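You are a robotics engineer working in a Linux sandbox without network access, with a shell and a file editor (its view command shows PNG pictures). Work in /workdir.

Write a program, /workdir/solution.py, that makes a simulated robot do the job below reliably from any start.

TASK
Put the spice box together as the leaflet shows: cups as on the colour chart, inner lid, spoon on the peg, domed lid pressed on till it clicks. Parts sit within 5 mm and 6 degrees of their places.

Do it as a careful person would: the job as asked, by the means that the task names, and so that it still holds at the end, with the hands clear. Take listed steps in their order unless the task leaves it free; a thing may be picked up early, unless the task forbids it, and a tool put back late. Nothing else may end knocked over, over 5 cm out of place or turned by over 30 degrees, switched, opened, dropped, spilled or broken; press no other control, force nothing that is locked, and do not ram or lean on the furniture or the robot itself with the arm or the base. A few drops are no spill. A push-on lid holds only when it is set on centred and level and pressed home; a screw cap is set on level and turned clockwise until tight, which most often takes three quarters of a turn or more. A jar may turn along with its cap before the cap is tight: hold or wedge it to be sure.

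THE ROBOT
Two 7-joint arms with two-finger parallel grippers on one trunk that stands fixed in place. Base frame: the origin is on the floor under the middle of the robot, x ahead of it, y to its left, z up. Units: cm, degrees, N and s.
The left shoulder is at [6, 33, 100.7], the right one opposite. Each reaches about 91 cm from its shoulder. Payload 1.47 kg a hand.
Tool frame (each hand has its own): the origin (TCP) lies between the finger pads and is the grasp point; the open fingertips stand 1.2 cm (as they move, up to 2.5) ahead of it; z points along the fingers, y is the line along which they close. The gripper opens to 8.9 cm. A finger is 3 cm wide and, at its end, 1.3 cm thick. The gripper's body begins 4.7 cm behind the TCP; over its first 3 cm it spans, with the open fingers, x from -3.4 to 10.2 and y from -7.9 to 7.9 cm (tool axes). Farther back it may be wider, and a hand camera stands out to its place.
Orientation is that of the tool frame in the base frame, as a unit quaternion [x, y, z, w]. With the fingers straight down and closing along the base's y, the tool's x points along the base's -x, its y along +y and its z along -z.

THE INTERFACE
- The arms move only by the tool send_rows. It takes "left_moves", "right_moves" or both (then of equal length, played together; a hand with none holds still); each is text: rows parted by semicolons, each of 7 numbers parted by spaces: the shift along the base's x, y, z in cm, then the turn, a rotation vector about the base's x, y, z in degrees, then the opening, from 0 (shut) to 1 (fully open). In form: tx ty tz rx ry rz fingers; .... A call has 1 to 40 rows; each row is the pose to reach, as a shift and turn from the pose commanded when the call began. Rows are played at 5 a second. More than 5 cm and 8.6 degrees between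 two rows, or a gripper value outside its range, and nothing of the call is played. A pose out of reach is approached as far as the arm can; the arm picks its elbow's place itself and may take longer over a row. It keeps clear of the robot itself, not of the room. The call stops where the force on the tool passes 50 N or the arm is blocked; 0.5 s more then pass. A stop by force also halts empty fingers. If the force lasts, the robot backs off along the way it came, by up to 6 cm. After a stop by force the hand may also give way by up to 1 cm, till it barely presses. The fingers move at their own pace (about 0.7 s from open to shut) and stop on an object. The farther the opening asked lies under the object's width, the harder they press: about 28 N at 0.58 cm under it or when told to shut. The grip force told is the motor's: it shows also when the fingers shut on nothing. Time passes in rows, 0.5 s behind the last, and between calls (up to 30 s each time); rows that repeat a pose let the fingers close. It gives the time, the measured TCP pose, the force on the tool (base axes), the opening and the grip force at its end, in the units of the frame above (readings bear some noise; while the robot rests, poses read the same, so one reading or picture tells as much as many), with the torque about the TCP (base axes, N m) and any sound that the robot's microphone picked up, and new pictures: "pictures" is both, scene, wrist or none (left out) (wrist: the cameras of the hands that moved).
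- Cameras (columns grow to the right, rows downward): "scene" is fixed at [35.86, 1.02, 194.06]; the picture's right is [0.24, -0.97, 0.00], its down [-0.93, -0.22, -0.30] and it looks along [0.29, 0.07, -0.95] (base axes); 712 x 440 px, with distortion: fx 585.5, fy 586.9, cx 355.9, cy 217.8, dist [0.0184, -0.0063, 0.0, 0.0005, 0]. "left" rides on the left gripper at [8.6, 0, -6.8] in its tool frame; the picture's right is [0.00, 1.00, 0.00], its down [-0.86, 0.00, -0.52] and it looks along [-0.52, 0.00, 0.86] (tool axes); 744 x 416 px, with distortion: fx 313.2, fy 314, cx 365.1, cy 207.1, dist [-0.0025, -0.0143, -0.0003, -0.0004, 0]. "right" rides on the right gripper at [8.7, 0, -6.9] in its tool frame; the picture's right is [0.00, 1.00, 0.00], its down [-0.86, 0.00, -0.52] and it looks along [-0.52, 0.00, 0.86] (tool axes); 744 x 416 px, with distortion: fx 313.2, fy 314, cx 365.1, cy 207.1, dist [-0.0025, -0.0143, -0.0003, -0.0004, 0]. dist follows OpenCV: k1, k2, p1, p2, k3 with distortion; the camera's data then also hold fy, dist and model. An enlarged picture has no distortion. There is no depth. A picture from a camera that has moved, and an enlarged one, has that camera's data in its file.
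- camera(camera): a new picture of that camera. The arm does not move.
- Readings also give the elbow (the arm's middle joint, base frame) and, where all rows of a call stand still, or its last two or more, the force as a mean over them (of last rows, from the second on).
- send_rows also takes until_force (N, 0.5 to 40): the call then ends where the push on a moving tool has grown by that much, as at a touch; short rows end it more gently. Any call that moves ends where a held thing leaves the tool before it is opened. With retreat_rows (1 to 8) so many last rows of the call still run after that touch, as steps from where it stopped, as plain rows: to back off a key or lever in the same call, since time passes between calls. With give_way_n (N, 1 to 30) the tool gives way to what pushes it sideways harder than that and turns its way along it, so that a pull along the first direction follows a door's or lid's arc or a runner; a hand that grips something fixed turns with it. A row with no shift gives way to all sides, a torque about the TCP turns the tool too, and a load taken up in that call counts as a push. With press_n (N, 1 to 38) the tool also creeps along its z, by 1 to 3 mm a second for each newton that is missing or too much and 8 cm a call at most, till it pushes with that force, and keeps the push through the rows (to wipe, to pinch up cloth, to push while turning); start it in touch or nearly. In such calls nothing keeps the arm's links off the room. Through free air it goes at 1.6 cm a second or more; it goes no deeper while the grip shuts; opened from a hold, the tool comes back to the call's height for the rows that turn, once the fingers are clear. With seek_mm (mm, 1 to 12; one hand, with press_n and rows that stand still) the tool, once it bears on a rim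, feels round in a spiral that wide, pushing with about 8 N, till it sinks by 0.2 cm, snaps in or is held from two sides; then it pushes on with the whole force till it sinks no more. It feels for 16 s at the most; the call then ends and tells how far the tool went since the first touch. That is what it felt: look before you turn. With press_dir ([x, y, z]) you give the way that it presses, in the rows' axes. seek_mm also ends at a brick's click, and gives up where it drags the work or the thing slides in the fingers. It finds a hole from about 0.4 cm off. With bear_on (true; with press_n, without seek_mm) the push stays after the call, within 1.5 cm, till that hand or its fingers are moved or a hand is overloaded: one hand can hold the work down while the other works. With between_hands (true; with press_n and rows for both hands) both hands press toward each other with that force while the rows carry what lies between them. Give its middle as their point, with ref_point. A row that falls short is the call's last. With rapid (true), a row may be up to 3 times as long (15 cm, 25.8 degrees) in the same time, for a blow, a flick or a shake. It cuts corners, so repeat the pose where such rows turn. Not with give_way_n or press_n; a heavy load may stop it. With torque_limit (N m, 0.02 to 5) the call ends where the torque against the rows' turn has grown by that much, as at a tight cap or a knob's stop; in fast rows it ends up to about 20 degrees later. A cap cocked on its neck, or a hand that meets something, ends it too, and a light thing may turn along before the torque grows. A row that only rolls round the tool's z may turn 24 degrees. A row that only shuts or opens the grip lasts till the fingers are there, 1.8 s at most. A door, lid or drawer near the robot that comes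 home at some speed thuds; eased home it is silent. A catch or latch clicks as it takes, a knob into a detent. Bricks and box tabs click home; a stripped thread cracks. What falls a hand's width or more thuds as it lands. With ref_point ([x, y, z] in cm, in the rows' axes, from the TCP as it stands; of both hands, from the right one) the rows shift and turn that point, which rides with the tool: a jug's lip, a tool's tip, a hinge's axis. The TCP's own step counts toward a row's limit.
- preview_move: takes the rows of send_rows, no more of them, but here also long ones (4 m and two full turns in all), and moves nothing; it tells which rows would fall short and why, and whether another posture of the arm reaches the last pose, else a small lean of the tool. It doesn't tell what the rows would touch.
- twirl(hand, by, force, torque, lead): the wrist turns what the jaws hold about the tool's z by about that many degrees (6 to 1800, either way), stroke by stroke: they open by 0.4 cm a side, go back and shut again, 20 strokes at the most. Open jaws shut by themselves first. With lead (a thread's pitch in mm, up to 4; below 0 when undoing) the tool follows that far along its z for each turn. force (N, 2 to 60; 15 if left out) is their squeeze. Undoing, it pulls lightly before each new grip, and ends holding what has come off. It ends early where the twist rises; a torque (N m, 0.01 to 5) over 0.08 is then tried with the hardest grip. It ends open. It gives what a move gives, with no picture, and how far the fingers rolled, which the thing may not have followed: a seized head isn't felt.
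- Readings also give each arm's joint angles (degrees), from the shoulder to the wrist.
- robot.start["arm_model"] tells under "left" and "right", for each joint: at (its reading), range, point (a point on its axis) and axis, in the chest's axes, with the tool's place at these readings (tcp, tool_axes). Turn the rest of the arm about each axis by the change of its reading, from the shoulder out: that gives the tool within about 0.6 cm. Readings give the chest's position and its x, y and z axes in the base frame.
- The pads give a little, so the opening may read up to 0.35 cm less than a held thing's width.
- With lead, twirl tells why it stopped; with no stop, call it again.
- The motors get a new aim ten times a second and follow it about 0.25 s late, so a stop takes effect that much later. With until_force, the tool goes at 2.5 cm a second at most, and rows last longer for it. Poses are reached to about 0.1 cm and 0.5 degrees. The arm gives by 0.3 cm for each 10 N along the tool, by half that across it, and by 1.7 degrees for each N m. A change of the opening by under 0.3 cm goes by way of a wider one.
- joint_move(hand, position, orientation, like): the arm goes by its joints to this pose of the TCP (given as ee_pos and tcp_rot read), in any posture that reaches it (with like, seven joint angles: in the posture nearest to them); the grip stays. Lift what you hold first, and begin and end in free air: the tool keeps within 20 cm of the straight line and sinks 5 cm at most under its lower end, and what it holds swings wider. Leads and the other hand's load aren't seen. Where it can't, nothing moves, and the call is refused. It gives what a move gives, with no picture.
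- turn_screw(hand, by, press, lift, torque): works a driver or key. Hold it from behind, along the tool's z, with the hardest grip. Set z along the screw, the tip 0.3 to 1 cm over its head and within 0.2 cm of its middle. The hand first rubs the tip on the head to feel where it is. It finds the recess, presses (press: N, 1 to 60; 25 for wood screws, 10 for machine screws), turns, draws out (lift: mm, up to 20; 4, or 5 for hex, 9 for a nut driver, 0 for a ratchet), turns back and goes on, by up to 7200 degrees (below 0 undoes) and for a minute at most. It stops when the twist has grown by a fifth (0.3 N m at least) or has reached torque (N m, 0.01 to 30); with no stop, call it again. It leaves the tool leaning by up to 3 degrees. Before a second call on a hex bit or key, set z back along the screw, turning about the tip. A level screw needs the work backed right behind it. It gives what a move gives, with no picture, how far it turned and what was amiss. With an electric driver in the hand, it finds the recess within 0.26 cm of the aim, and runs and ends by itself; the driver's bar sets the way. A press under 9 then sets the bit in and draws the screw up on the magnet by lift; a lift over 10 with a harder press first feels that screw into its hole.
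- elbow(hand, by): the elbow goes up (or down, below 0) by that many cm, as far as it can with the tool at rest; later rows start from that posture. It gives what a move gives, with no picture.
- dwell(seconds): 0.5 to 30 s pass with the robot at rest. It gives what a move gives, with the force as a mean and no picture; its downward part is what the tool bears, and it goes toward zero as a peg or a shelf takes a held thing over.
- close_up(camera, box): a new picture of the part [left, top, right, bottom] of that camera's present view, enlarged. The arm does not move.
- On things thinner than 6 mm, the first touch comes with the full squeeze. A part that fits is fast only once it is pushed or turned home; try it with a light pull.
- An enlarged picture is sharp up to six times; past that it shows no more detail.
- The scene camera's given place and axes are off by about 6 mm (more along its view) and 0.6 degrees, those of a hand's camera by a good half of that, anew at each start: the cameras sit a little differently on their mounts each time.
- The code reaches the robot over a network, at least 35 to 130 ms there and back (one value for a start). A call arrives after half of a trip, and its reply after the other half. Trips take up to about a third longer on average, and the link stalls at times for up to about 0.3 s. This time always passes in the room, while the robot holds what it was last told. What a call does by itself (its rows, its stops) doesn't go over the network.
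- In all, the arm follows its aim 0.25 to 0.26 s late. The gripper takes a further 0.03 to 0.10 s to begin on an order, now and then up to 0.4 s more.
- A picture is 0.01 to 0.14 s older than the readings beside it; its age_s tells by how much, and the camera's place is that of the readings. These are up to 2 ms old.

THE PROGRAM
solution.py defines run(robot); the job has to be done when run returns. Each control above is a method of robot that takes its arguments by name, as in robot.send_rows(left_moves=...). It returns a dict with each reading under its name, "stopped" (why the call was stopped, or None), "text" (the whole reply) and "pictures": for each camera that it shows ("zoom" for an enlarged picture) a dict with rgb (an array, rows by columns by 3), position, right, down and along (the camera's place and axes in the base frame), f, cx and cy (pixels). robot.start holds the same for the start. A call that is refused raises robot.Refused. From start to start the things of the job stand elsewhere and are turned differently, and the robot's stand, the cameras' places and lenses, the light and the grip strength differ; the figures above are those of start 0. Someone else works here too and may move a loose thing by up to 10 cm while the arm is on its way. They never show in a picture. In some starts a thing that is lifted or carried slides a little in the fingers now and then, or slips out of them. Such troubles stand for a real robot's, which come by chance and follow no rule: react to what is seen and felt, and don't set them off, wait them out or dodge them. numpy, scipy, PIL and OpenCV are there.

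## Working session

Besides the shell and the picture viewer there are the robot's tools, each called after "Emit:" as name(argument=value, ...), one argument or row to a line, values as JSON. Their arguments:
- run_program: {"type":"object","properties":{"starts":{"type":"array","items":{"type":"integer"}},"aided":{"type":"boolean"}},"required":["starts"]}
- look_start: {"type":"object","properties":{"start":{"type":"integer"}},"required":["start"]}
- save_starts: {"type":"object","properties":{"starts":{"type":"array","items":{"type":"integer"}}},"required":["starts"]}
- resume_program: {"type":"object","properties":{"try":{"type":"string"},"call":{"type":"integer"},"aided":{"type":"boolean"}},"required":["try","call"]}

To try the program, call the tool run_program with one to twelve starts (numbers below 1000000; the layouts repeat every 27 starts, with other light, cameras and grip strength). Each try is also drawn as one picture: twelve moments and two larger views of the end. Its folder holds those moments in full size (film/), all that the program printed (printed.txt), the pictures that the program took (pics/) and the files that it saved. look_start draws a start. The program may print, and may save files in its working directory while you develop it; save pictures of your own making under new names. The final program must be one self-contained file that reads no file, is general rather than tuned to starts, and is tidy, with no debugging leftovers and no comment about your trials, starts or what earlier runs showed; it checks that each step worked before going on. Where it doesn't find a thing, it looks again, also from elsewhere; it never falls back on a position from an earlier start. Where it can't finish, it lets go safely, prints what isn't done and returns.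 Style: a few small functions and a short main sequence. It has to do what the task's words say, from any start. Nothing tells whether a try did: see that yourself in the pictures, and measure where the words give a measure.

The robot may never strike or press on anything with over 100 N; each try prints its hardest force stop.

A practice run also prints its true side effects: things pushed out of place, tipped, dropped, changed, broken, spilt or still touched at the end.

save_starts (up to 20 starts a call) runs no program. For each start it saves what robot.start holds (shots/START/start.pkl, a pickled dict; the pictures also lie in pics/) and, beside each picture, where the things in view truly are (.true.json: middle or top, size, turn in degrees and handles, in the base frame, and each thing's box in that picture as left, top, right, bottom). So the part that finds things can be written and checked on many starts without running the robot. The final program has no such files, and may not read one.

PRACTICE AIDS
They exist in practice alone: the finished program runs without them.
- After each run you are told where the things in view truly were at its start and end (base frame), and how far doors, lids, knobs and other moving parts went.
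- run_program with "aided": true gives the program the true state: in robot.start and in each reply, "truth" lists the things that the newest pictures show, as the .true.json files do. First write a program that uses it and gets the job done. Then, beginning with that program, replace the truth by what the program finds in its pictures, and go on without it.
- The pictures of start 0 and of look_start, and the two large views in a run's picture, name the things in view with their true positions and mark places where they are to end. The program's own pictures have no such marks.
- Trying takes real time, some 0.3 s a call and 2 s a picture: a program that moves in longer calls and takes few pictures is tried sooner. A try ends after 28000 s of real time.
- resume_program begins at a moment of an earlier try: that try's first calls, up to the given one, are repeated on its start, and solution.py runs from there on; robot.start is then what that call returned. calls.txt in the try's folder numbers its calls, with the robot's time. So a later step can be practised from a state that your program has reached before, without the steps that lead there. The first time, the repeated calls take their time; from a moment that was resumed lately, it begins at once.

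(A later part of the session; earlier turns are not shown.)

```bash
cd /workdir && ls dev && wc -l dev/main.py && sed -n 1,330p dev/main.py
```

```text
build.sh
c1.py
check.py
d1.py
dA.py
dB.py
e1.py
e2.py
e3.py
e4.py
e5.py
e6.py
e7.py
e8.py
e9.py
f1.py
f2.py
f3.py
f4.py
f5.py
f6.py
f7.py
f8.py
f9.py
found.pkl
lib0.py
main.py
main_v1.py
main_v2.py
mont.py
mounts.pkl
pv.py
sab.py
t1.py
t10.py
t11.py
t12.py
t13.py
t2.py
t3.py
t4.py
t5.py
t6.py
t7.py
t8.py
t9.py
tail.py
v0.py
v1.py
x1.py
903 dev/main.py
"""Puts the spice box together: cups by the colour chart, inner lid, spoon on the peg, domed lid.

The left hand sets the cups, the right hand the rest; each sees with its own camera.
Lengths are in cm, angles in degrees. A pose is [x, y, z, heading, lean, tilt]: the camera side of
the hand faces along the heading, and the fingers lean that way and tilt sideways from straight down.
"""
from collections import namedtuple
from functools import partial, reduce
from itertools import product

import cv2
import numpy as np
from scipy import ndimage, optimize
from scipy.spatial.transform import Rotation

TABLE = 74.0
BOX_FLOOR, BOX_RIM, BOX_RADIUS = TABLE + 0.4, TABLE + 5.2, 8.1
CUP_HEIGHT, CUP_RADIUS = 3.4, 2.53
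CUP_TOPS = BOX_FLOOR + CUP_HEIGHT
LID_TOP, PEG_TOP, PEG_RADIUS = CUP_TOPS + 0.3, CUP_TOPS + 2.3, 0.45
SPOON_HEIGHT, SPOON_RADIUS, SPOON_HOLE, SPOON_LENGTH = 0.9, 1.15, 0.7, 5.4

# The chart, in the leaflet's order: each cup's direction and distance from the middle of the box.
CHART = {'green': (120, 5.4), 'white': (60, 5.4), 'red': (0, 5.4), 'black': (-60, 5.4),
         'blue': (-120, 5.4), 'pink': (180, 5.4), 'yellow': (0, 0)}
SPOON_DIRECTION = -90
# The logarithms of red / green, blue / green and brightness / the picture's brightness.
TINTS = {'green': (-1.0, -0.6, -1.3), 'white': (0.07, -0.13, -0.2), 'red': (1.55, -0.15, -1.3),
         'black': (0.05, 0.0, -1.7), 'blue': (-0.68, 0.73, -1.1), 'pink': (0.77, 0.2, -0.3),
         'yellow': (0.3, -1.9, -0.8)}
BRASS, STEEL = (0.35, -1.0, 0.2), (0.1, -0.15, 0.1)

# A grip's depth below the part's top, the opening to come with, and the widths that mean it holds.
Grip = namedtuple('Grip', 'depth opening widths')
PEG_GRIP, RING_GRIP = Grip(1.8, 3.2, (0.8, 1.6)), Grip(0.72, 3.8, (1.9, 2.6))
KNOB_GRIP, WALL_GRIP = Grip(2.1, 4.8, (2.1, 3.1)), Grip(1.8, 1.9, (0.55, 1.6))
ROUND_GRIP, END_GRIP = Grip(3.5, 6.6, (4.4, 5.6)), Grip(1.9, 4.8, (2.6, 4.0))

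# A round part: its radius, how far its centre lies over its underside and under its top, its grip,
# and the rings that it is known by: radius, height, the faces that show it, what to look for, weight.
Part = namedtuple('Part', 'name radius below above grip rings')
CUP = Part('cup', 2.6, 1.7, 1.7, WALL_GRIP, [
    (2.55, 1.7, 'top side', 'edge', 1), (2.6, 1.0, 'side', 'edge', 1), (2.6, -0.6, 'side', 'edge', 1),
    (2.5, -1.3, 'base', 'edge', 1), (1.8, 1.7, 'top', 'paint', 1), (2.6, 0.2, 'side', 'paint', 3),
    (1.8, -1.7, 'base', 'paint', -0.5), (2.6, -1.1, 'side', 'paint', -1), (2.6, 1.4, 'side', 'paint', -1)])
INNER_LID = Part('inner lid', 7.75, 0.3, 2.0, PEG_GRIP, [
    (7.8, 0, 'top', 'edge', 1), (7.3, 0, 'top', 'paint', 0.7), (4, 0, 'top', 'paint', 0.5),
    (8.3, 0, 'top', 'paint', -0.5), (0.5, 2.0, 'top', 'edge', 0.3)])
DOME = Part('domed lid', 8.22, 1.4, 3.9, KNOB_GRIP, [
    (8.25, 0, 'top', 'edge', 1), (1.3, 2.7, 'top', 'edge', 0.5), (0.8, 2.7, 'top', 'paint', 0.7),
    (1.9, 2.4, 'top', 'paint', -0.5)])
SEATS = {INNER_LID.name: LID_TOP, DOME.name: BOX_RIM + 0.4}

FULL_OPENING = 8.9
FINGERTIP_ROW = 256
SWEEP = [(68, 18), (58, 32), (80, 28), (58, 2), (78, -2), (68, 48), (64, -20)]
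RIGHTING_HEADING = -55
UP = np.array([0, 0, 1.0, 0, 0, 0])
FLIP = Rotation.from_euler('x', 180, degrees=True)
CHANCE = np.random.default_rng(0)


class Trouble(Exception):
    """A step did not work."""


def direction(angle):
    angle = np.radians(angle)
    return np.stack([np.cos(angle), np.sin(angle), 0 * angle], -1)


def azimuth(vector):
    return np.degrees(np.arctan2(vector[1], vector[0]))


def wrap(angle):
    return (angle + 180) % 360 - 180


def unit(vectors):
    return vectors / np.linalg.norm(vectors, axis=-1, keepdims=True)


def apart(a, b):
    return np.linalg.norm(a[..., :2] - b[..., :2], axis=-1)


def at_height(place, z):
    """The same point or pose at another height."""
    return np.r_[place[:2], z, place[3:]]


def shifted(pose, vector):
    return np.r_[pose[:3] + vector, pose[3:]]


def attitude(heading, lean, tilt=0):
    angles = np.stack(np.broadcast_arrays(heading, tilt, -lean), -1)
    return Rotation.from_euler('ZXY', angles, degrees=True) * FLIP


def as_pose(position, turn):
    heading, tilt, pitch = (turn * FLIP).as_euler('ZXY', degrees=True)
    return np.r_[position, heading, -pitch, tilt]


RAYS = direction(np.arange(360.0))


# ---------------------------------------------------------------- seeing

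class View:
    """A picture and its camera, corrected by the mount's shift and turn in camera axes."""

    def __init__(self, picture, mount):
        axes = np.array([picture['right'], picture['down'], picture['along']])
        self.picture, self.rgb = picture, picture['rgb'].astype(np.float32)
        self.place = picture['position'] + mount[:3] @ axes
        self.axes = Rotation.from_rotvec(mount[3:], degrees=True).as_matrix() @ axes

    def pixels(self, points):
        lens = self.picture
        x, y, z = np.moveaxis((points - self.place) @ self.axes.T, -1, 0)
        x, y = x / np.maximum(z, 1), y / np.maximum(z, 1)
        k1, k2, p1, p2, k3 = lens.get('dist', np.zeros(5))
        r2 = np.minimum(x * x + y * y, 3)
        scale = 1 + r2 * (k1 + r2 * (k2 + r2 * k3))
        column = lens['cx'] + lens['f'] * (x * scale + 2 * p1 * x * y + p2 * (r2 + 2 * x * x))
        row = lens['cy'] + lens.get('fy', lens['f']) * (y * scale + 2 * p2 * x * y + p1 * (r2 + 2 * y * y))
        return column.astype(np.float32), row.astype(np.float32)

    def colours(self, points):
        """The colours at a two-dimensional array of points; NaN outside the picture."""
        return np.maximum(cv2.remap(self.rgb, *self.pixels(points), cv2.INTER_CUBIC, borderValue=[np.nan] * 3), 0)

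    def tints(self, rgb):
        red, green, blue = shade = np.moveaxis(np.log(rgb + 10), -1, 0)
        return np.stack([red - green, blue - green, shade.mean(0) - np.log(np.median(self.rgb) + 10)], -1)

    def pixel_size(self, point):
        return np.linalg.norm(point - self.place) / self.picture['f']

    def onto(self, points, z):
        """Where the lines of sight to the points meet the height z."""
        sight = points - self.place
        return self.place + sight * (z - self.place[2]) / sight[..., 2:]


def edge_field(rgb, blur):
    """Edges as complex numbers: up to 1 long by their strength, and turned by twice their normal's angle."""
    shade = np.log(rgb + 20)
    down, right = (ndimage.gaussian_filter(shade, (blur, blur, 0), order) for order in ((1, 0, 0), (0, 1, 0)))
    edges = np.nan_to_num((down + 1j * right) ** 2).sum(-1)
    return edges / (abs(edges) + 0.002 / blur ** 2)


def level_grid(near, span, cell):
    steps = np.arange(-span, span, cell)
    return near + np.stack(np.broadcast_arrays(steps[:, None], steps, 0), -1)


def ring_scores(view, near, radius, span, cell):
    """A level grid round near, and for each cell how well a circle about it follows edges."""
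    grid = level_grid(near, span, cell)
    edges = edge_field(view.colours(grid), 0.8)
    cells = np.arange(-int(radius / cell) - 4, int(radius / cell) + 5)
    spokes = cells[:, None] + 1j * cells + 1e-9
    band = np.exp(-((abs(spokes) - radius / cell) / 1.4) ** 2)
    ring = band / band.sum() * (spokes / abs(spokes)) ** 2
    return grid, sum(cv2.filter2D(part(edges).astype(np.float32), -1, part(ring), borderType=cv2.BORDER_CONSTANT)
                     for part in (np.real, np.imag))


def peaks(grid, scores, least):
    """The local maxima as (score, place), best first."""
    chosen = (scores == ndimage.maximum_filter(scores, 9)) & (scores > least)
    return sorted(zip(scores[chosen], grid[chosen]), key=lambda peak: -peak[0])


def trace(view, centre, radius):
    """Fits the bright rim near a level circle: the share of it seen, and its centre in space by its size."""
    offsets = np.arange(-0.6, 0.61, 0.015)
    design = np.c_[RAYS[1::3, :2], np.ones(120)]
    blur = max(0.9 * view.pixel_size(centre), 0.05) / 0.015
    size = radius
    for window in (0.3, 0.2, 0.12, 0.1):
        rgb = view.colours(centre + (size + offsets)[:, None, None] * RAYS)
        shade = np.log(rgb.reshape(len(offsets), 120, -1).mean(-1) + 40)
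        ridge = np.nan_to_num(-ndimage.gaussian_filter1d(shade, blur, 0, 2) * blur ** 2)
        ridge[abs(offsets) > window] = 0
        line, weights = offsets[ridge.argmax(0)], np.tanh(ridge.max(0) / 0.03)
        fit = optimize.least_squares(lambda x: (design @ x - line) * weights, np.zeros(3),
                                     loss='cauchy', f_scale=0.03).x
        centre, size = centre + [fit[0], fit[1], 0], size + fit[2]
    share = np.mean(weights * (abs(design @ fit - line) < 0.06))
    return share, view.place + (centre - view.place) * radius / size


def find_circles(view, near, span, radius, heights):
    """The level circles of this radius at about the heights, as (share seen, centre), clearest first."""
    found = [trace(view, guess, radius) for z in heights
             for _, guess in peaks(*ring_scores(view, at_height(near, z), radius, span + radius, 0.15), 0.45)[:2]]
    return sorted(found, key=lambda circle: -circle[0])


def find_box(view, near, span):
    for share, centre in find_circles(view, near, span, BOX_RADIUS, BOX_RIM + np.array([-0.7, 0, 0.7])):
        if share > 0.6:
            return centre
    return None


def is_brass(view, centre):
    rgb = view.colours(centre + np.arange(2.5, 6)[:, None, None] * RAYS[::4])
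    return view.tints(np.nanpercentile(rgb, 30, axis=(0, 1)))[1] < BRASS[1] / 2


def find_lid(lid, view, near, span):
    """The centre of the lid's outline, if it lies level on the table or sits in its place."""
    levels = TABLE + lid.below, SEATS[lid.name]
    for (share, centre), z in product(find_circles(view, near, span, lid.radius, levels), levels):
        if share > 0.35 and abs(centre[2] - z) < 0.028 * (view.place[2] - z):
            if is_brass(view, centre) == (lid is INNER_LID):
                return view.onto(centre, z)
    return None


def find_peg(view, box):
    for _, guess in peaks(*ring_scores(view, at_height(box, PEG_TOP), PEG_RADIUS + 0.1, 1.5, 0.04), 0.3)[:1]:
        share, centre = trace(view, guess, PEG_RADIUS)
        if share > 0.5:
            return view.onto(centre, PEG_TOP)
    raise Trouble('the peg is not to be seen')


def cup_colour(view, centre):
    """The colour inside a rim, from its darker pixels so that glare doesn't count; a cup's base has no bright rim."""
    rgb = view.colours(centre + np.array([1.2, 1.6, 2.0, 2.2, 2.3, CUP_RADIUS])[:, None, None] * RAYS[::4])
    tint = view.tints(np.nanpercentile(rgb[:5], 18, axis=(0, 1)))
    colour = min(TINTS, key=lambda colour: np.linalg.norm(tint - TINTS[colour]))
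    has_rim = np.mean(rgb[5].sum(-1) > 1.05 * rgb[3].sum(-1)) > 0.3
    return colour if has_rim or colour != 'white' else 'upturned'


def find_cups(view, near, span, box):
    """The middles of the rims of the upright cups, by colour; only a close view tells their height."""
    cups = {}
    scores = ring_scores(view, at_height(near, CUP_TOPS - 0.2), CUP_RADIUS, span + CUP_RADIUS, 0.15)
    for _, guess in peaks(*scores, 0.42)[:10]:
        share, centre = trace(view, guess, CUP_RADIUS)
        level = CUP_TOPS if apart(guess, box) < BOX_RADIUS else TABLE + CUP_HEIGHT
        distance = view.place[2] - level
        if share > 0.45 and (distance > 30 or abs(centre[2] - level) < 0.045 * distance):
            if all(apart(guess, other) > 4 for other in cups.values()):
                cups.setdefault(cup_colour(view, centre), view.onto(centre, level))
    return cups


def find_spoon(box, view, near, span):
    """The top of the spoon's ring and the direction of its bowl, on the table or on the inner lid."""
    found = []
    for base in (TABLE, LID_TOP):
        level = at_height(near[:3], base + SPOON_HEIGHT)
        cell = max(0.06, view.pixel_size(level))
        grid, ends = ring_scores(view, level, SPOON_RADIUS, span + 7, cell)
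        holes = ring_scores(view, level, SPOON_HOLE, span + 7, cell)[1]
        rings, bowls = peaks(grid, (ends + holes) / 2, 0.3)[:8], peaks(grid, ends, 0.3)[:12]
        for (ring_score, ring), (bowl_score, bowl) in product(rings, bowls):
            if abs(apart(ring, bowl) - SPOON_LENGTH) < 0.3 and (apart(ring, box) < BOX_RADIUS) == (base > TABLE):
                found.append((2 * ring_score + bowl_score, np.r_[ring, azimuth(bowl - ring)]))
    return max(found, key=lambda spoon: spoon[0])[1] if found else None


def resting_height(part, rise):
    """The height of a part's centre on the table, when its axis has this upward component."""
    return TABLE + part.radius * np.sqrt(1 - np.clip(rise, -1, 1) ** 2) + part.below * abs(rise)


def tint_gap(a, b):
    return np.linalg.norm((a - b) * [1, 1, 0.4], axis=-1)


def find_things(view, near):
    """The places where something of about a cup's size stands out from the table."""
    grid = level_grid(at_height(near, TABLE + 2.5), 25, 0.5)
    tints = view.tints(view.colours(grid))
    odd = 1.0 * (tint_gap(tints, np.nanmedian(tints, (0, 1))) > 0.15)
    blobs = peaks(grid, ndimage.gaussian_filter(odd, 3) - ndimage.gaussian_filter(odd, 8), 0.22)
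    return [place for _, place in blobs if view.pixels(place)[1] < FINGERTIP_ROW]


def evidence(view, tint, blur):
    """The picture's edges and its pixels of this tint, in shade or lit; nothing at the borders and fingers."""
    tints = view.tints(view.rgb)
    lit, table = np.multiply(tint, [0.75, 0.75, 1]) + [0, 0, 1.1], np.median(tints, (0, 1))
    gaps = [tint_gap(tints, sample) for sample in (tint, lit, table, table - [0, 0, 0.35], STEEL)]
    paint = ndimage.gaussian_filter(1.0 * (np.min(gaps[:2], 0) < np.minimum(np.min(gaps[2:], 0), 0.6)), blur)
    valid = np.zeros(paint.shape)
    valid[1:FINGERTIP_ROW, 1:-1] = valid[1:-20, 260:470] = 1
    return {'edge': valid * edge_field(view.rgb, blur), 'paint': valid * paint}


def likeness(view, fields, part, guesses):
    """How well a part's rings match the picture, for each guess [centre, axis]."""
    centres, axes = guesses[:, None, :3], guesses[:, None, 3:]
    across = unit(np.cross(axes, [0.6, 0.8, 0.3]))
    spokes = RAYS[::15, :1] * across + RAYS[::15, 1:2] * np.cross(axes, across)
    sight = unit(view.place - centres)
    facing = {'top': (sight * axes).sum(-1), 'side': (sight * spokes).sum(-1), 'base': -(sight * axes).sum(-1)}
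    score = 0
    for radius, height, faces, look, weight in part.rings:
        shown = np.clip(reduce(np.maximum, [facing[face] for face in faces.split()]), 0, 1)
        column, row = view.pixels(centres + height * axes + radius * spokes)
        match = ndimage.map_coordinates(fields[look], [row, column], order=0)
        if look == 'edge':
            tangent = np.roll(row + 1j * column, 1, 1) - np.roll(row + 1j * column, -1, 1) + 1e-6
            match, shown = -(match * tangent.conj() / tangent).real, np.minimum(4 * shown, 1)
        score += weight * (shown * (match - 0.3)).mean(1)
    return score


def fit_fallen(views, part, tint, near, span, box, cups):
    """The score and the [centre, axis] of the best match for a part that may lie any way."""
    count = 400 * span ** 2
    guesses = np.c_[near[:3] + CHANCE.uniform(-1, 1, (count, 3)) * [span, span, 6], CHANCE.normal(size=(count, 3))]
    guesses[:, 5] = CHANCE.choice([-30, -1, 0, 0, 0, 0, 1, 2, 30] if part is CUP else [3, 8], count)
    for blur, spreads in ((0.3, (0.8, 0.6, 0.45, 0.3)), (0.08, (0.2, 0.15, 0.1, 0.07, 0.05))):
        fields = [evidence(view, tint, 0.5 + blur / view.pixel_size(near[:3])) for view in views]
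        for spread in spreads:
            guesses[:, 3:] = unit(guesses[:, 3:])
```

```bash
cd /workdir && sed -n 330,620p dev/main.py
```

```text
            guesses[:, 3:] = unit(guesses[:, 3:])
            lowest = resting_height(part, guesses[:, 5])
            room = np.where(apart(guesses, box) < BOX_RADIUS + part.radius, BOX_RIM - TABLE, 0)
            guesses[:, 2] = np.clip(guesses[:, 2], lowest, lowest + room)
            for cup in cups:
                guesses = guesses[np.linalg.norm(guesses[:, :3] - cup + [0, 0, CUP.above], axis=1) > 3]
            scores = np.mean([likeness(*pair, part, guesses) for pair in zip(views, fields)], 0)
            best = guesses[np.argsort(-scores)[:int(20 + 300 * spread)]]
            reversed_best = np.c_[best[:, :3] + 0.4 * best[:, 3:], -best[:, 3:]]
            noise = CHANCE.normal(0, spread, (12 * len(best), 6)) / np.repeat([1, part.radius], 3)
            guesses = np.r_[best, reversed_best, best.repeat(12, 0) + noise]
    return scores.max(), best[0]


def fit_mount(pictures, centres):
    """The mount error that makes all views of the box's rim agree, and the largest misfit left."""
    sights = []
    for picture, centre in zip(pictures, centres):
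        view = View(picture, np.zeros(6))
        sights.append((centre + BOX_RADIUS * RAYS[::45] - view.place) @ view.axes.T)

    def misfits(guess):
        views = [View(picture, guess[:6]) for picture in pictures]
        rims = [view.onto(view.place + sight @ view.axes, BOX_RIM) for view, sight in zip(views, sights)]
        return np.r_[0.1 * guess[:6], apart(np.concatenate(rims), guess[6:]) - BOX_RADIUS]

    fit = optimize.least_squares(misfits, np.r_[np.zeros(6), centres[0][:2]])
    return fit.x[:6], abs(fit.fun[6:]).max()


# ---------------------------------------------------------------- moving

class Arm:
    def __init__(self, robot, side):
        self.robot, self.side, self.reading = robot, side, robot.start
        self.mirror = np.array([1, 1 if side == 'left' else -1, 1])
        self.shoulder = self.mirror * [6, 33, 100.7]
        self.home = np.r_[self.mirror * [58, 33, 96], 0, 10, 0]
        self.opening = FULL_OPENING
        self.mount = np.zeros(6)
        self.let_go_at = self.home

    @property
    def turn(self):
        return Rotation.from_quat(self.reading[self.side + '_tcp_rot'])

    @property
    def pose(self):
        return as_pose(self.reading[self.side + '_ee_pos'], self.turn)

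    @property
    def width(self):
        return self.reading[self.side + '_gripper_width']

    def bearing(self, point):
        return azimuth(point[:3] - self.shoulder)

    def reaches(self, poses):
        along = attitude(*poses.T[3:]).apply([0, 0, 1])
        wrist = poses[..., :3] - 24.7 * along - self.shoulder
        return np.hypot(np.linalg.norm(np.cross(wrist, along), axis=-1) - 7.6, (wrist * along).sum(-1)) < 63.8

    def short_of(self, goal):
        miss = goal - self.pose
        return np.linalg.norm(miss[:3]) > 1.5 or np.linalg.norm(miss[3:]) > 8

    def unfold(self):
        """Goes to the home pose in the posture that has the camera facing away from the robot."""
        self.reading = self.robot.joint_move(hand=self.side, position=self.home[:3].tolist(),
                                             orientation=attitude(*self.home[3:]).as_quat().tolist(),
                                             like=[0, 3, 0, 117, 0, 50, 0])

    def play(self, rows, **options):
        text = ';'.join(' '.join('%.3f' % v for v in [*row, self.opening / FULL_OPENING]) for row in rows)
        self.reading = self.robot.send_rows(**{self.side + '_moves': text}, **options)
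        return bool(self.reading['stopped'])

    def glide(self, goal, step, **options):
        """Moves in a line, starting and ending gently; tells whether it was stopped on the way."""
        start, change = self.pose, goal - self.pose
        count = int(max(np.linalg.norm(change[:3]) / step, np.linalg.norm(change[3:]) / 5)) + 2
        if count > 26:
            middle = start + change / 2
            return self.glide(middle, step, **options) or self.short_of(middle) or self.glide(goal, step, **options)
        shares = (1 - np.cos(np.linspace(0, np.pi, count + 1)[1:, None])) / 2
        turns = attitude(*(start + shares * change).T[3:]) * self.turn.inv()
        return self.play(np.c_[shares * change[:3], turns.as_rotvec(degrees=True)], **options)

    def move(self, goal, step=2.5):
        if self.glide(goal, step) or self.short_of(goal):
            raise Trouble((self.reading['stopped'] or 'the arm fell short').partition(';')[0])

    def feel(self, goal, force=3):
        """Moves slowly and stops at a touch; tells whether there was one."""
        return self.glide(goal, 0.3, until_force=force)

    def rise(self, z):
        self.glide(at_height(self.pose, max(z, self.pose[2])), 1.2)

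    def grip(self, opening):
        self.opening = opening
        self.play(np.zeros((2, 6)))

    def view(self):
        return View(self.robot.camera(camera=self.side)['pictures'][self.side], self.mount)

    def look(self, spot, distance, swing=0, lean=None):
        """A view from this distance with the spot in the middle of the picture."""
        heading = self.bearing(spot) + swing
        least = np.clip(apart(spot, self.shoulder) - 36, 12, 30) if lean is None else lean
        for lean in np.arange(least, 60, 2):
            camera_to_spot = attitude(heading, lean).apply([8.65 - 0.52 * distance, 0, 0.855 * distance - 6.85])
            pose = np.r_[at_height(spot[:3], BOX_RIM) - camera_to_spot, heading, lean, 0]
            if self.reaches(pose):
                break
        self.opening = FULL_OPENING
        self.move(pose)
        return self.view()


def locate(arm, seen, name, find, distance):
    """Finds a thing in a close view: where it was last seen, else after wide views of the table."""
    sweep = [arm.mirror * [x, y, TABLE] for x, y in SWEEP]
    guess = seen.get(name)
    for _ in range(2 * len(sweep)):
        if guess is not None:
            found = find(arm.look(guess, distance), guess, 13)
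            if found is not None and apart(found, guess) < 3:
                seen[name] = found
                return found
            guess = found
        elif sweep:
            spot = sweep.pop(0)
            guess = find(arm.look(spot, 35), spot, 30)
    return None


def locate_fallen(arm, part, tint, box, cups):
    """The [centre, axis] of a part that lies any way: in the box, where the hand let go or where a thing shows."""
    def places():
        yield from ((box, 8), (arm.let_go_at[:3], 6))
        tried = list(cups)
        for spot in [arm.let_go_at[:3], *(arm.mirror * [x, y, TABLE] for x, y in SWEEP)] if part is CUP else []:
            for place in sorted(find_things(arm.look(spot, 35), spot), key=partial(apart, spot)):
                in_range = 50 < place[0] < 93 and -15 < place[1] < 68 and apart(place, box) > BOX_RADIUS + 2
                if in_range and all(apart(place, other) > 3 for other in tried):
                    tried.append(place)
                    yield place, 3

    for place, span in places():
        ahead, aside = direction(arm.bearing(place) + np.array([0, 90]))
        views = [arm.look(place - 4 * ahead + offset * aside, 18 + span / 2, lean=lean)
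                 for offset, lean in ((0, 12), (10, 30), (-10, 30))]
        score, found = fit_fallen(views, part, tint, at_height(place, BOX_RIM - 1), span, box, cups)
        if score > 0.68:
            return found
    raise Trouble(f'the {part.name} is not to be seen')


def locate_box(arm, seen):
    def find(view, near, span):
        centre = find_box(view, near, span)
        return None if centre is None else view.onto(centre, BOX_RIM)

    if locate(arm, seen, 'box', find, 21) is None:
        raise Trouble('the box is not to be seen')
    return seen['box']


def calibrate(arm, seen):
    """Measures how the camera sits on the hand, from views of the box's rim."""
    box = locate_box(arm, seen)
    pictures, centres = [], []
    for aside, distance, swing, lean in ((0, 21, -45, 28), (-13, 29, 0, 30), (0, 21, 0, 8),
                                         (13, 29, 0, 30), (0, 21, 45, 28), (0, 21, 0, 30)):
        spot = box + aside * direction(arm.bearing(box) + 90)
        picture = arm.look(spot, distance, swing, lean).picture
        centre = find_box(View(picture, np.zeros(6)), box, 4)
        if centre is not None:
            pictures.append(picture)
            centres.append(centre)
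    mount, misfit = fit_mount(pictures, centres) if len(pictures) >= 5 else (None, np.inf)
    if misfit > 0.2:
        raise Trouble('the views of the box disagree')
    arm.mount = mount
    return True


# ---------------------------------------------------------------- handling

def grip_pose(top, heading, lean, depth, side=0):
    """The pose with the pads this deep below top: astride it, or on the cup's wall at that side."""
    slant = np.radians(max(lean, 0.1))
    behind, ahead = depth * np.tan(slant), min(depth / np.tan(slant), 3 * np.cos(slant))
    half_chord = (behind + ahead) / 2
    across = side * (1.2 + np.sqrt(2.5 ** 2 - half_chord ** 2) / 2)
    corner = top - [0, 0, depth] + (behind - half_chord) * direction(heading) + across * direction(heading + 90)
    return np.r_[corner - attitude(heading, lean).apply([-1.5, 0, 2.5]), heading, lean, 0]


def finger_room(top, heading, side, box, others):
    """How far the finger outside a cup stays from the box's wall and from the other cups."""
    finger = np.array([top + out * direction(heading + 90 * side) + along * direction(heading)
                       for out in (2.7, 3.5, 4.5) for along in (-1.8, 0, 1.8)])
    from_wall = (apart(finger, box) - BOX_RADIUS) * np.sign(apart(top, box) - BOX_RADIUS) - 0.5
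    return min([from_wall.min()] + [apart(finger, other).min() - 2.6 for other in others])


def plan(arm, ends, depth, sides=(0,)):
    """The poses to pick and to set down, with one lean and as upright as reach and room allow.

    Each end is the part's top there and a function from a side to the (cost, heading) choices.
    """
    plans = []
    for side in sides:
        choices = [sorted(options(side)) for _, options in ends]
        for lean in range(0, 52, 3):
            picks = []
            for (top, _), options in zip(ends, choices):
                poses = ((cost, grip_pose(top, heading, lean, depth(lean), side)) for cost, heading in options)
                picks.append(next((p for p in poses if arm.reaches(p[1]) and arm.reaches(p[1] + 6 * UP)), None))
            if None not in picks:
                plans.append((lean + sum(cost for cost, _ in picks), [pose for _, pose in picks]))
    if not plans:
        raise Trouble('out of reach')
    return min(plans, key=lambda option: option[0])[1]


def ways_to_hold(part):
    """The grips and their poses for a part that stands upright with its centre at the origin."""
    for heading in range(0, 360, 10):
        for lean, side in product(range(0, 41, 5), (1, -1) if part is CUP else (0,)):
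            yield part.grip, grip_pose(np.array([0, 0, part.above]), heading, lean, part.grip.depth, side)
        for shift in (-0.8, 0, 0.8) if part is CUP else []:
            for lean in range(-170, 181, 10):
                yield ROUND_GRIP, np.r_[attitude(heading, lean).apply([shift, 0, -1.2]), heading, lean, 0]
            for tilt in (-90, 90):
                yield END_GRIP, np.r_[attitude(heading, 0, tilt).apply([shift, 0, -3]), heading, 0, tilt]


def hand_room(pose, opening, box, cups):
    """How far the open fingers and the hand's body stay from the table, the box's wall and the cups."""
    fingers = [(x, side * (opening / 2 + out * (1.5 - z / 8)), z)
               for x, side, out, z in product((-1.5, 0, 1.5), (-1, 1), (0, 0.5, 1), (2.2, 1, 0, -2))]
    body = list(product((-3.4, 0, 3.4, 7, 10.2), (-7.9, -4, 0, 4, 7.9), [-4.7]))
    points = pose[:3] + attitude(*pose[3:]).apply(fingers + body)
    gaps = [points[:, 2] - TABLE, np.maximum(abs(apart(points, box) - BOX_RADIUS) - 0.1, points[:, 2] - BOX_RIM)]
    return np.min(gaps + [np.maximum(apart(points, cup) - CUP.radius, points[:, 2] - cup[2]) for cup in cups])


def plan_righting(arm, part, found, spot, heading, box, cups):
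    """The grip and the poses to pick a fallen part and to set it down at the spot, as upright as can be."""
    tipped = Rotation.align_vectors([found[3:]], [[0, 0, 1]])[0]
    plans = []
    for grip, hold in ways_to_hold(part):
        hand = tipped * attitude(*hold[3:])
        if hand.apply([0, 0, 1])[2] > -0.48:
            continue
        start, lean = as_pose(found[:3] + tipped.apply(hold[:3]), hand), np.clip(hold[4], 0, 65)
        turn = attitude(heading, lean) * attitude(*hold[3:]).inv()
        rise, swing = turn.apply([0, 0, 1])[2], abs(start[3] - arm.bearing(start))
        end = np.r_[at_height(spot, resting_height(part, rise)) + turn.apply(hold[:3]), heading, lean, 0]
        if swing < 150 and start[4] > -25 and arm.reaches(np.array([start, end, start + 8 * UP, end + 8 * UP])).all():
            squeeze = max(0, 0.3 - hand_room(start, grip.opening, box, cups))
            off_middle = abs(attitude(*hold[3:]).inv().apply(hold[:3])[0]) * (grip is not part.grip)
            awkward = swing / 100 + abs(start[4]) / 40 + abs(start[5]) / 20 + off_middle / 2
            plans.append((8 * squeeze + 3 * (1 - rise) + awkward + CHANCE.uniform(0, 0.3), grip, start, end))
    if not plans:
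        raise Trouble('out of reach')
    return min(plans, key=lambda option: option[0])[1:]


def pick(arm, pose, grip, way_out=UP[:3]):
    """Comes down in the plane between the fingers, feeling its way, and shuts them."""
    across = attitude(*pose[3:]).apply([0, 1, 0])
    way_out = unit(way_out - (way_out @ across) * across)
    above = shifted(pose, max(83 - pose[2], 4.5) * way_out)
    arm.opening = grip.opening
    arm.move(above)
    arm.feel(shifted(pose, min(grip.depth + 0.4, 3) * way_out))
    if arm.feel(pose) and arm.pose[2] > pose[2] + 0.3:
        raise Trouble('something is in the way of the fingers')
    arm.grip(0)
    if not grip.widths[0] < arm.width < grip.widths[1]:
        raise Trouble('the grip missed')


def check_hold(arm):
    if arm.width < 0.3:
        raise Trouble('the part slipped out')
```

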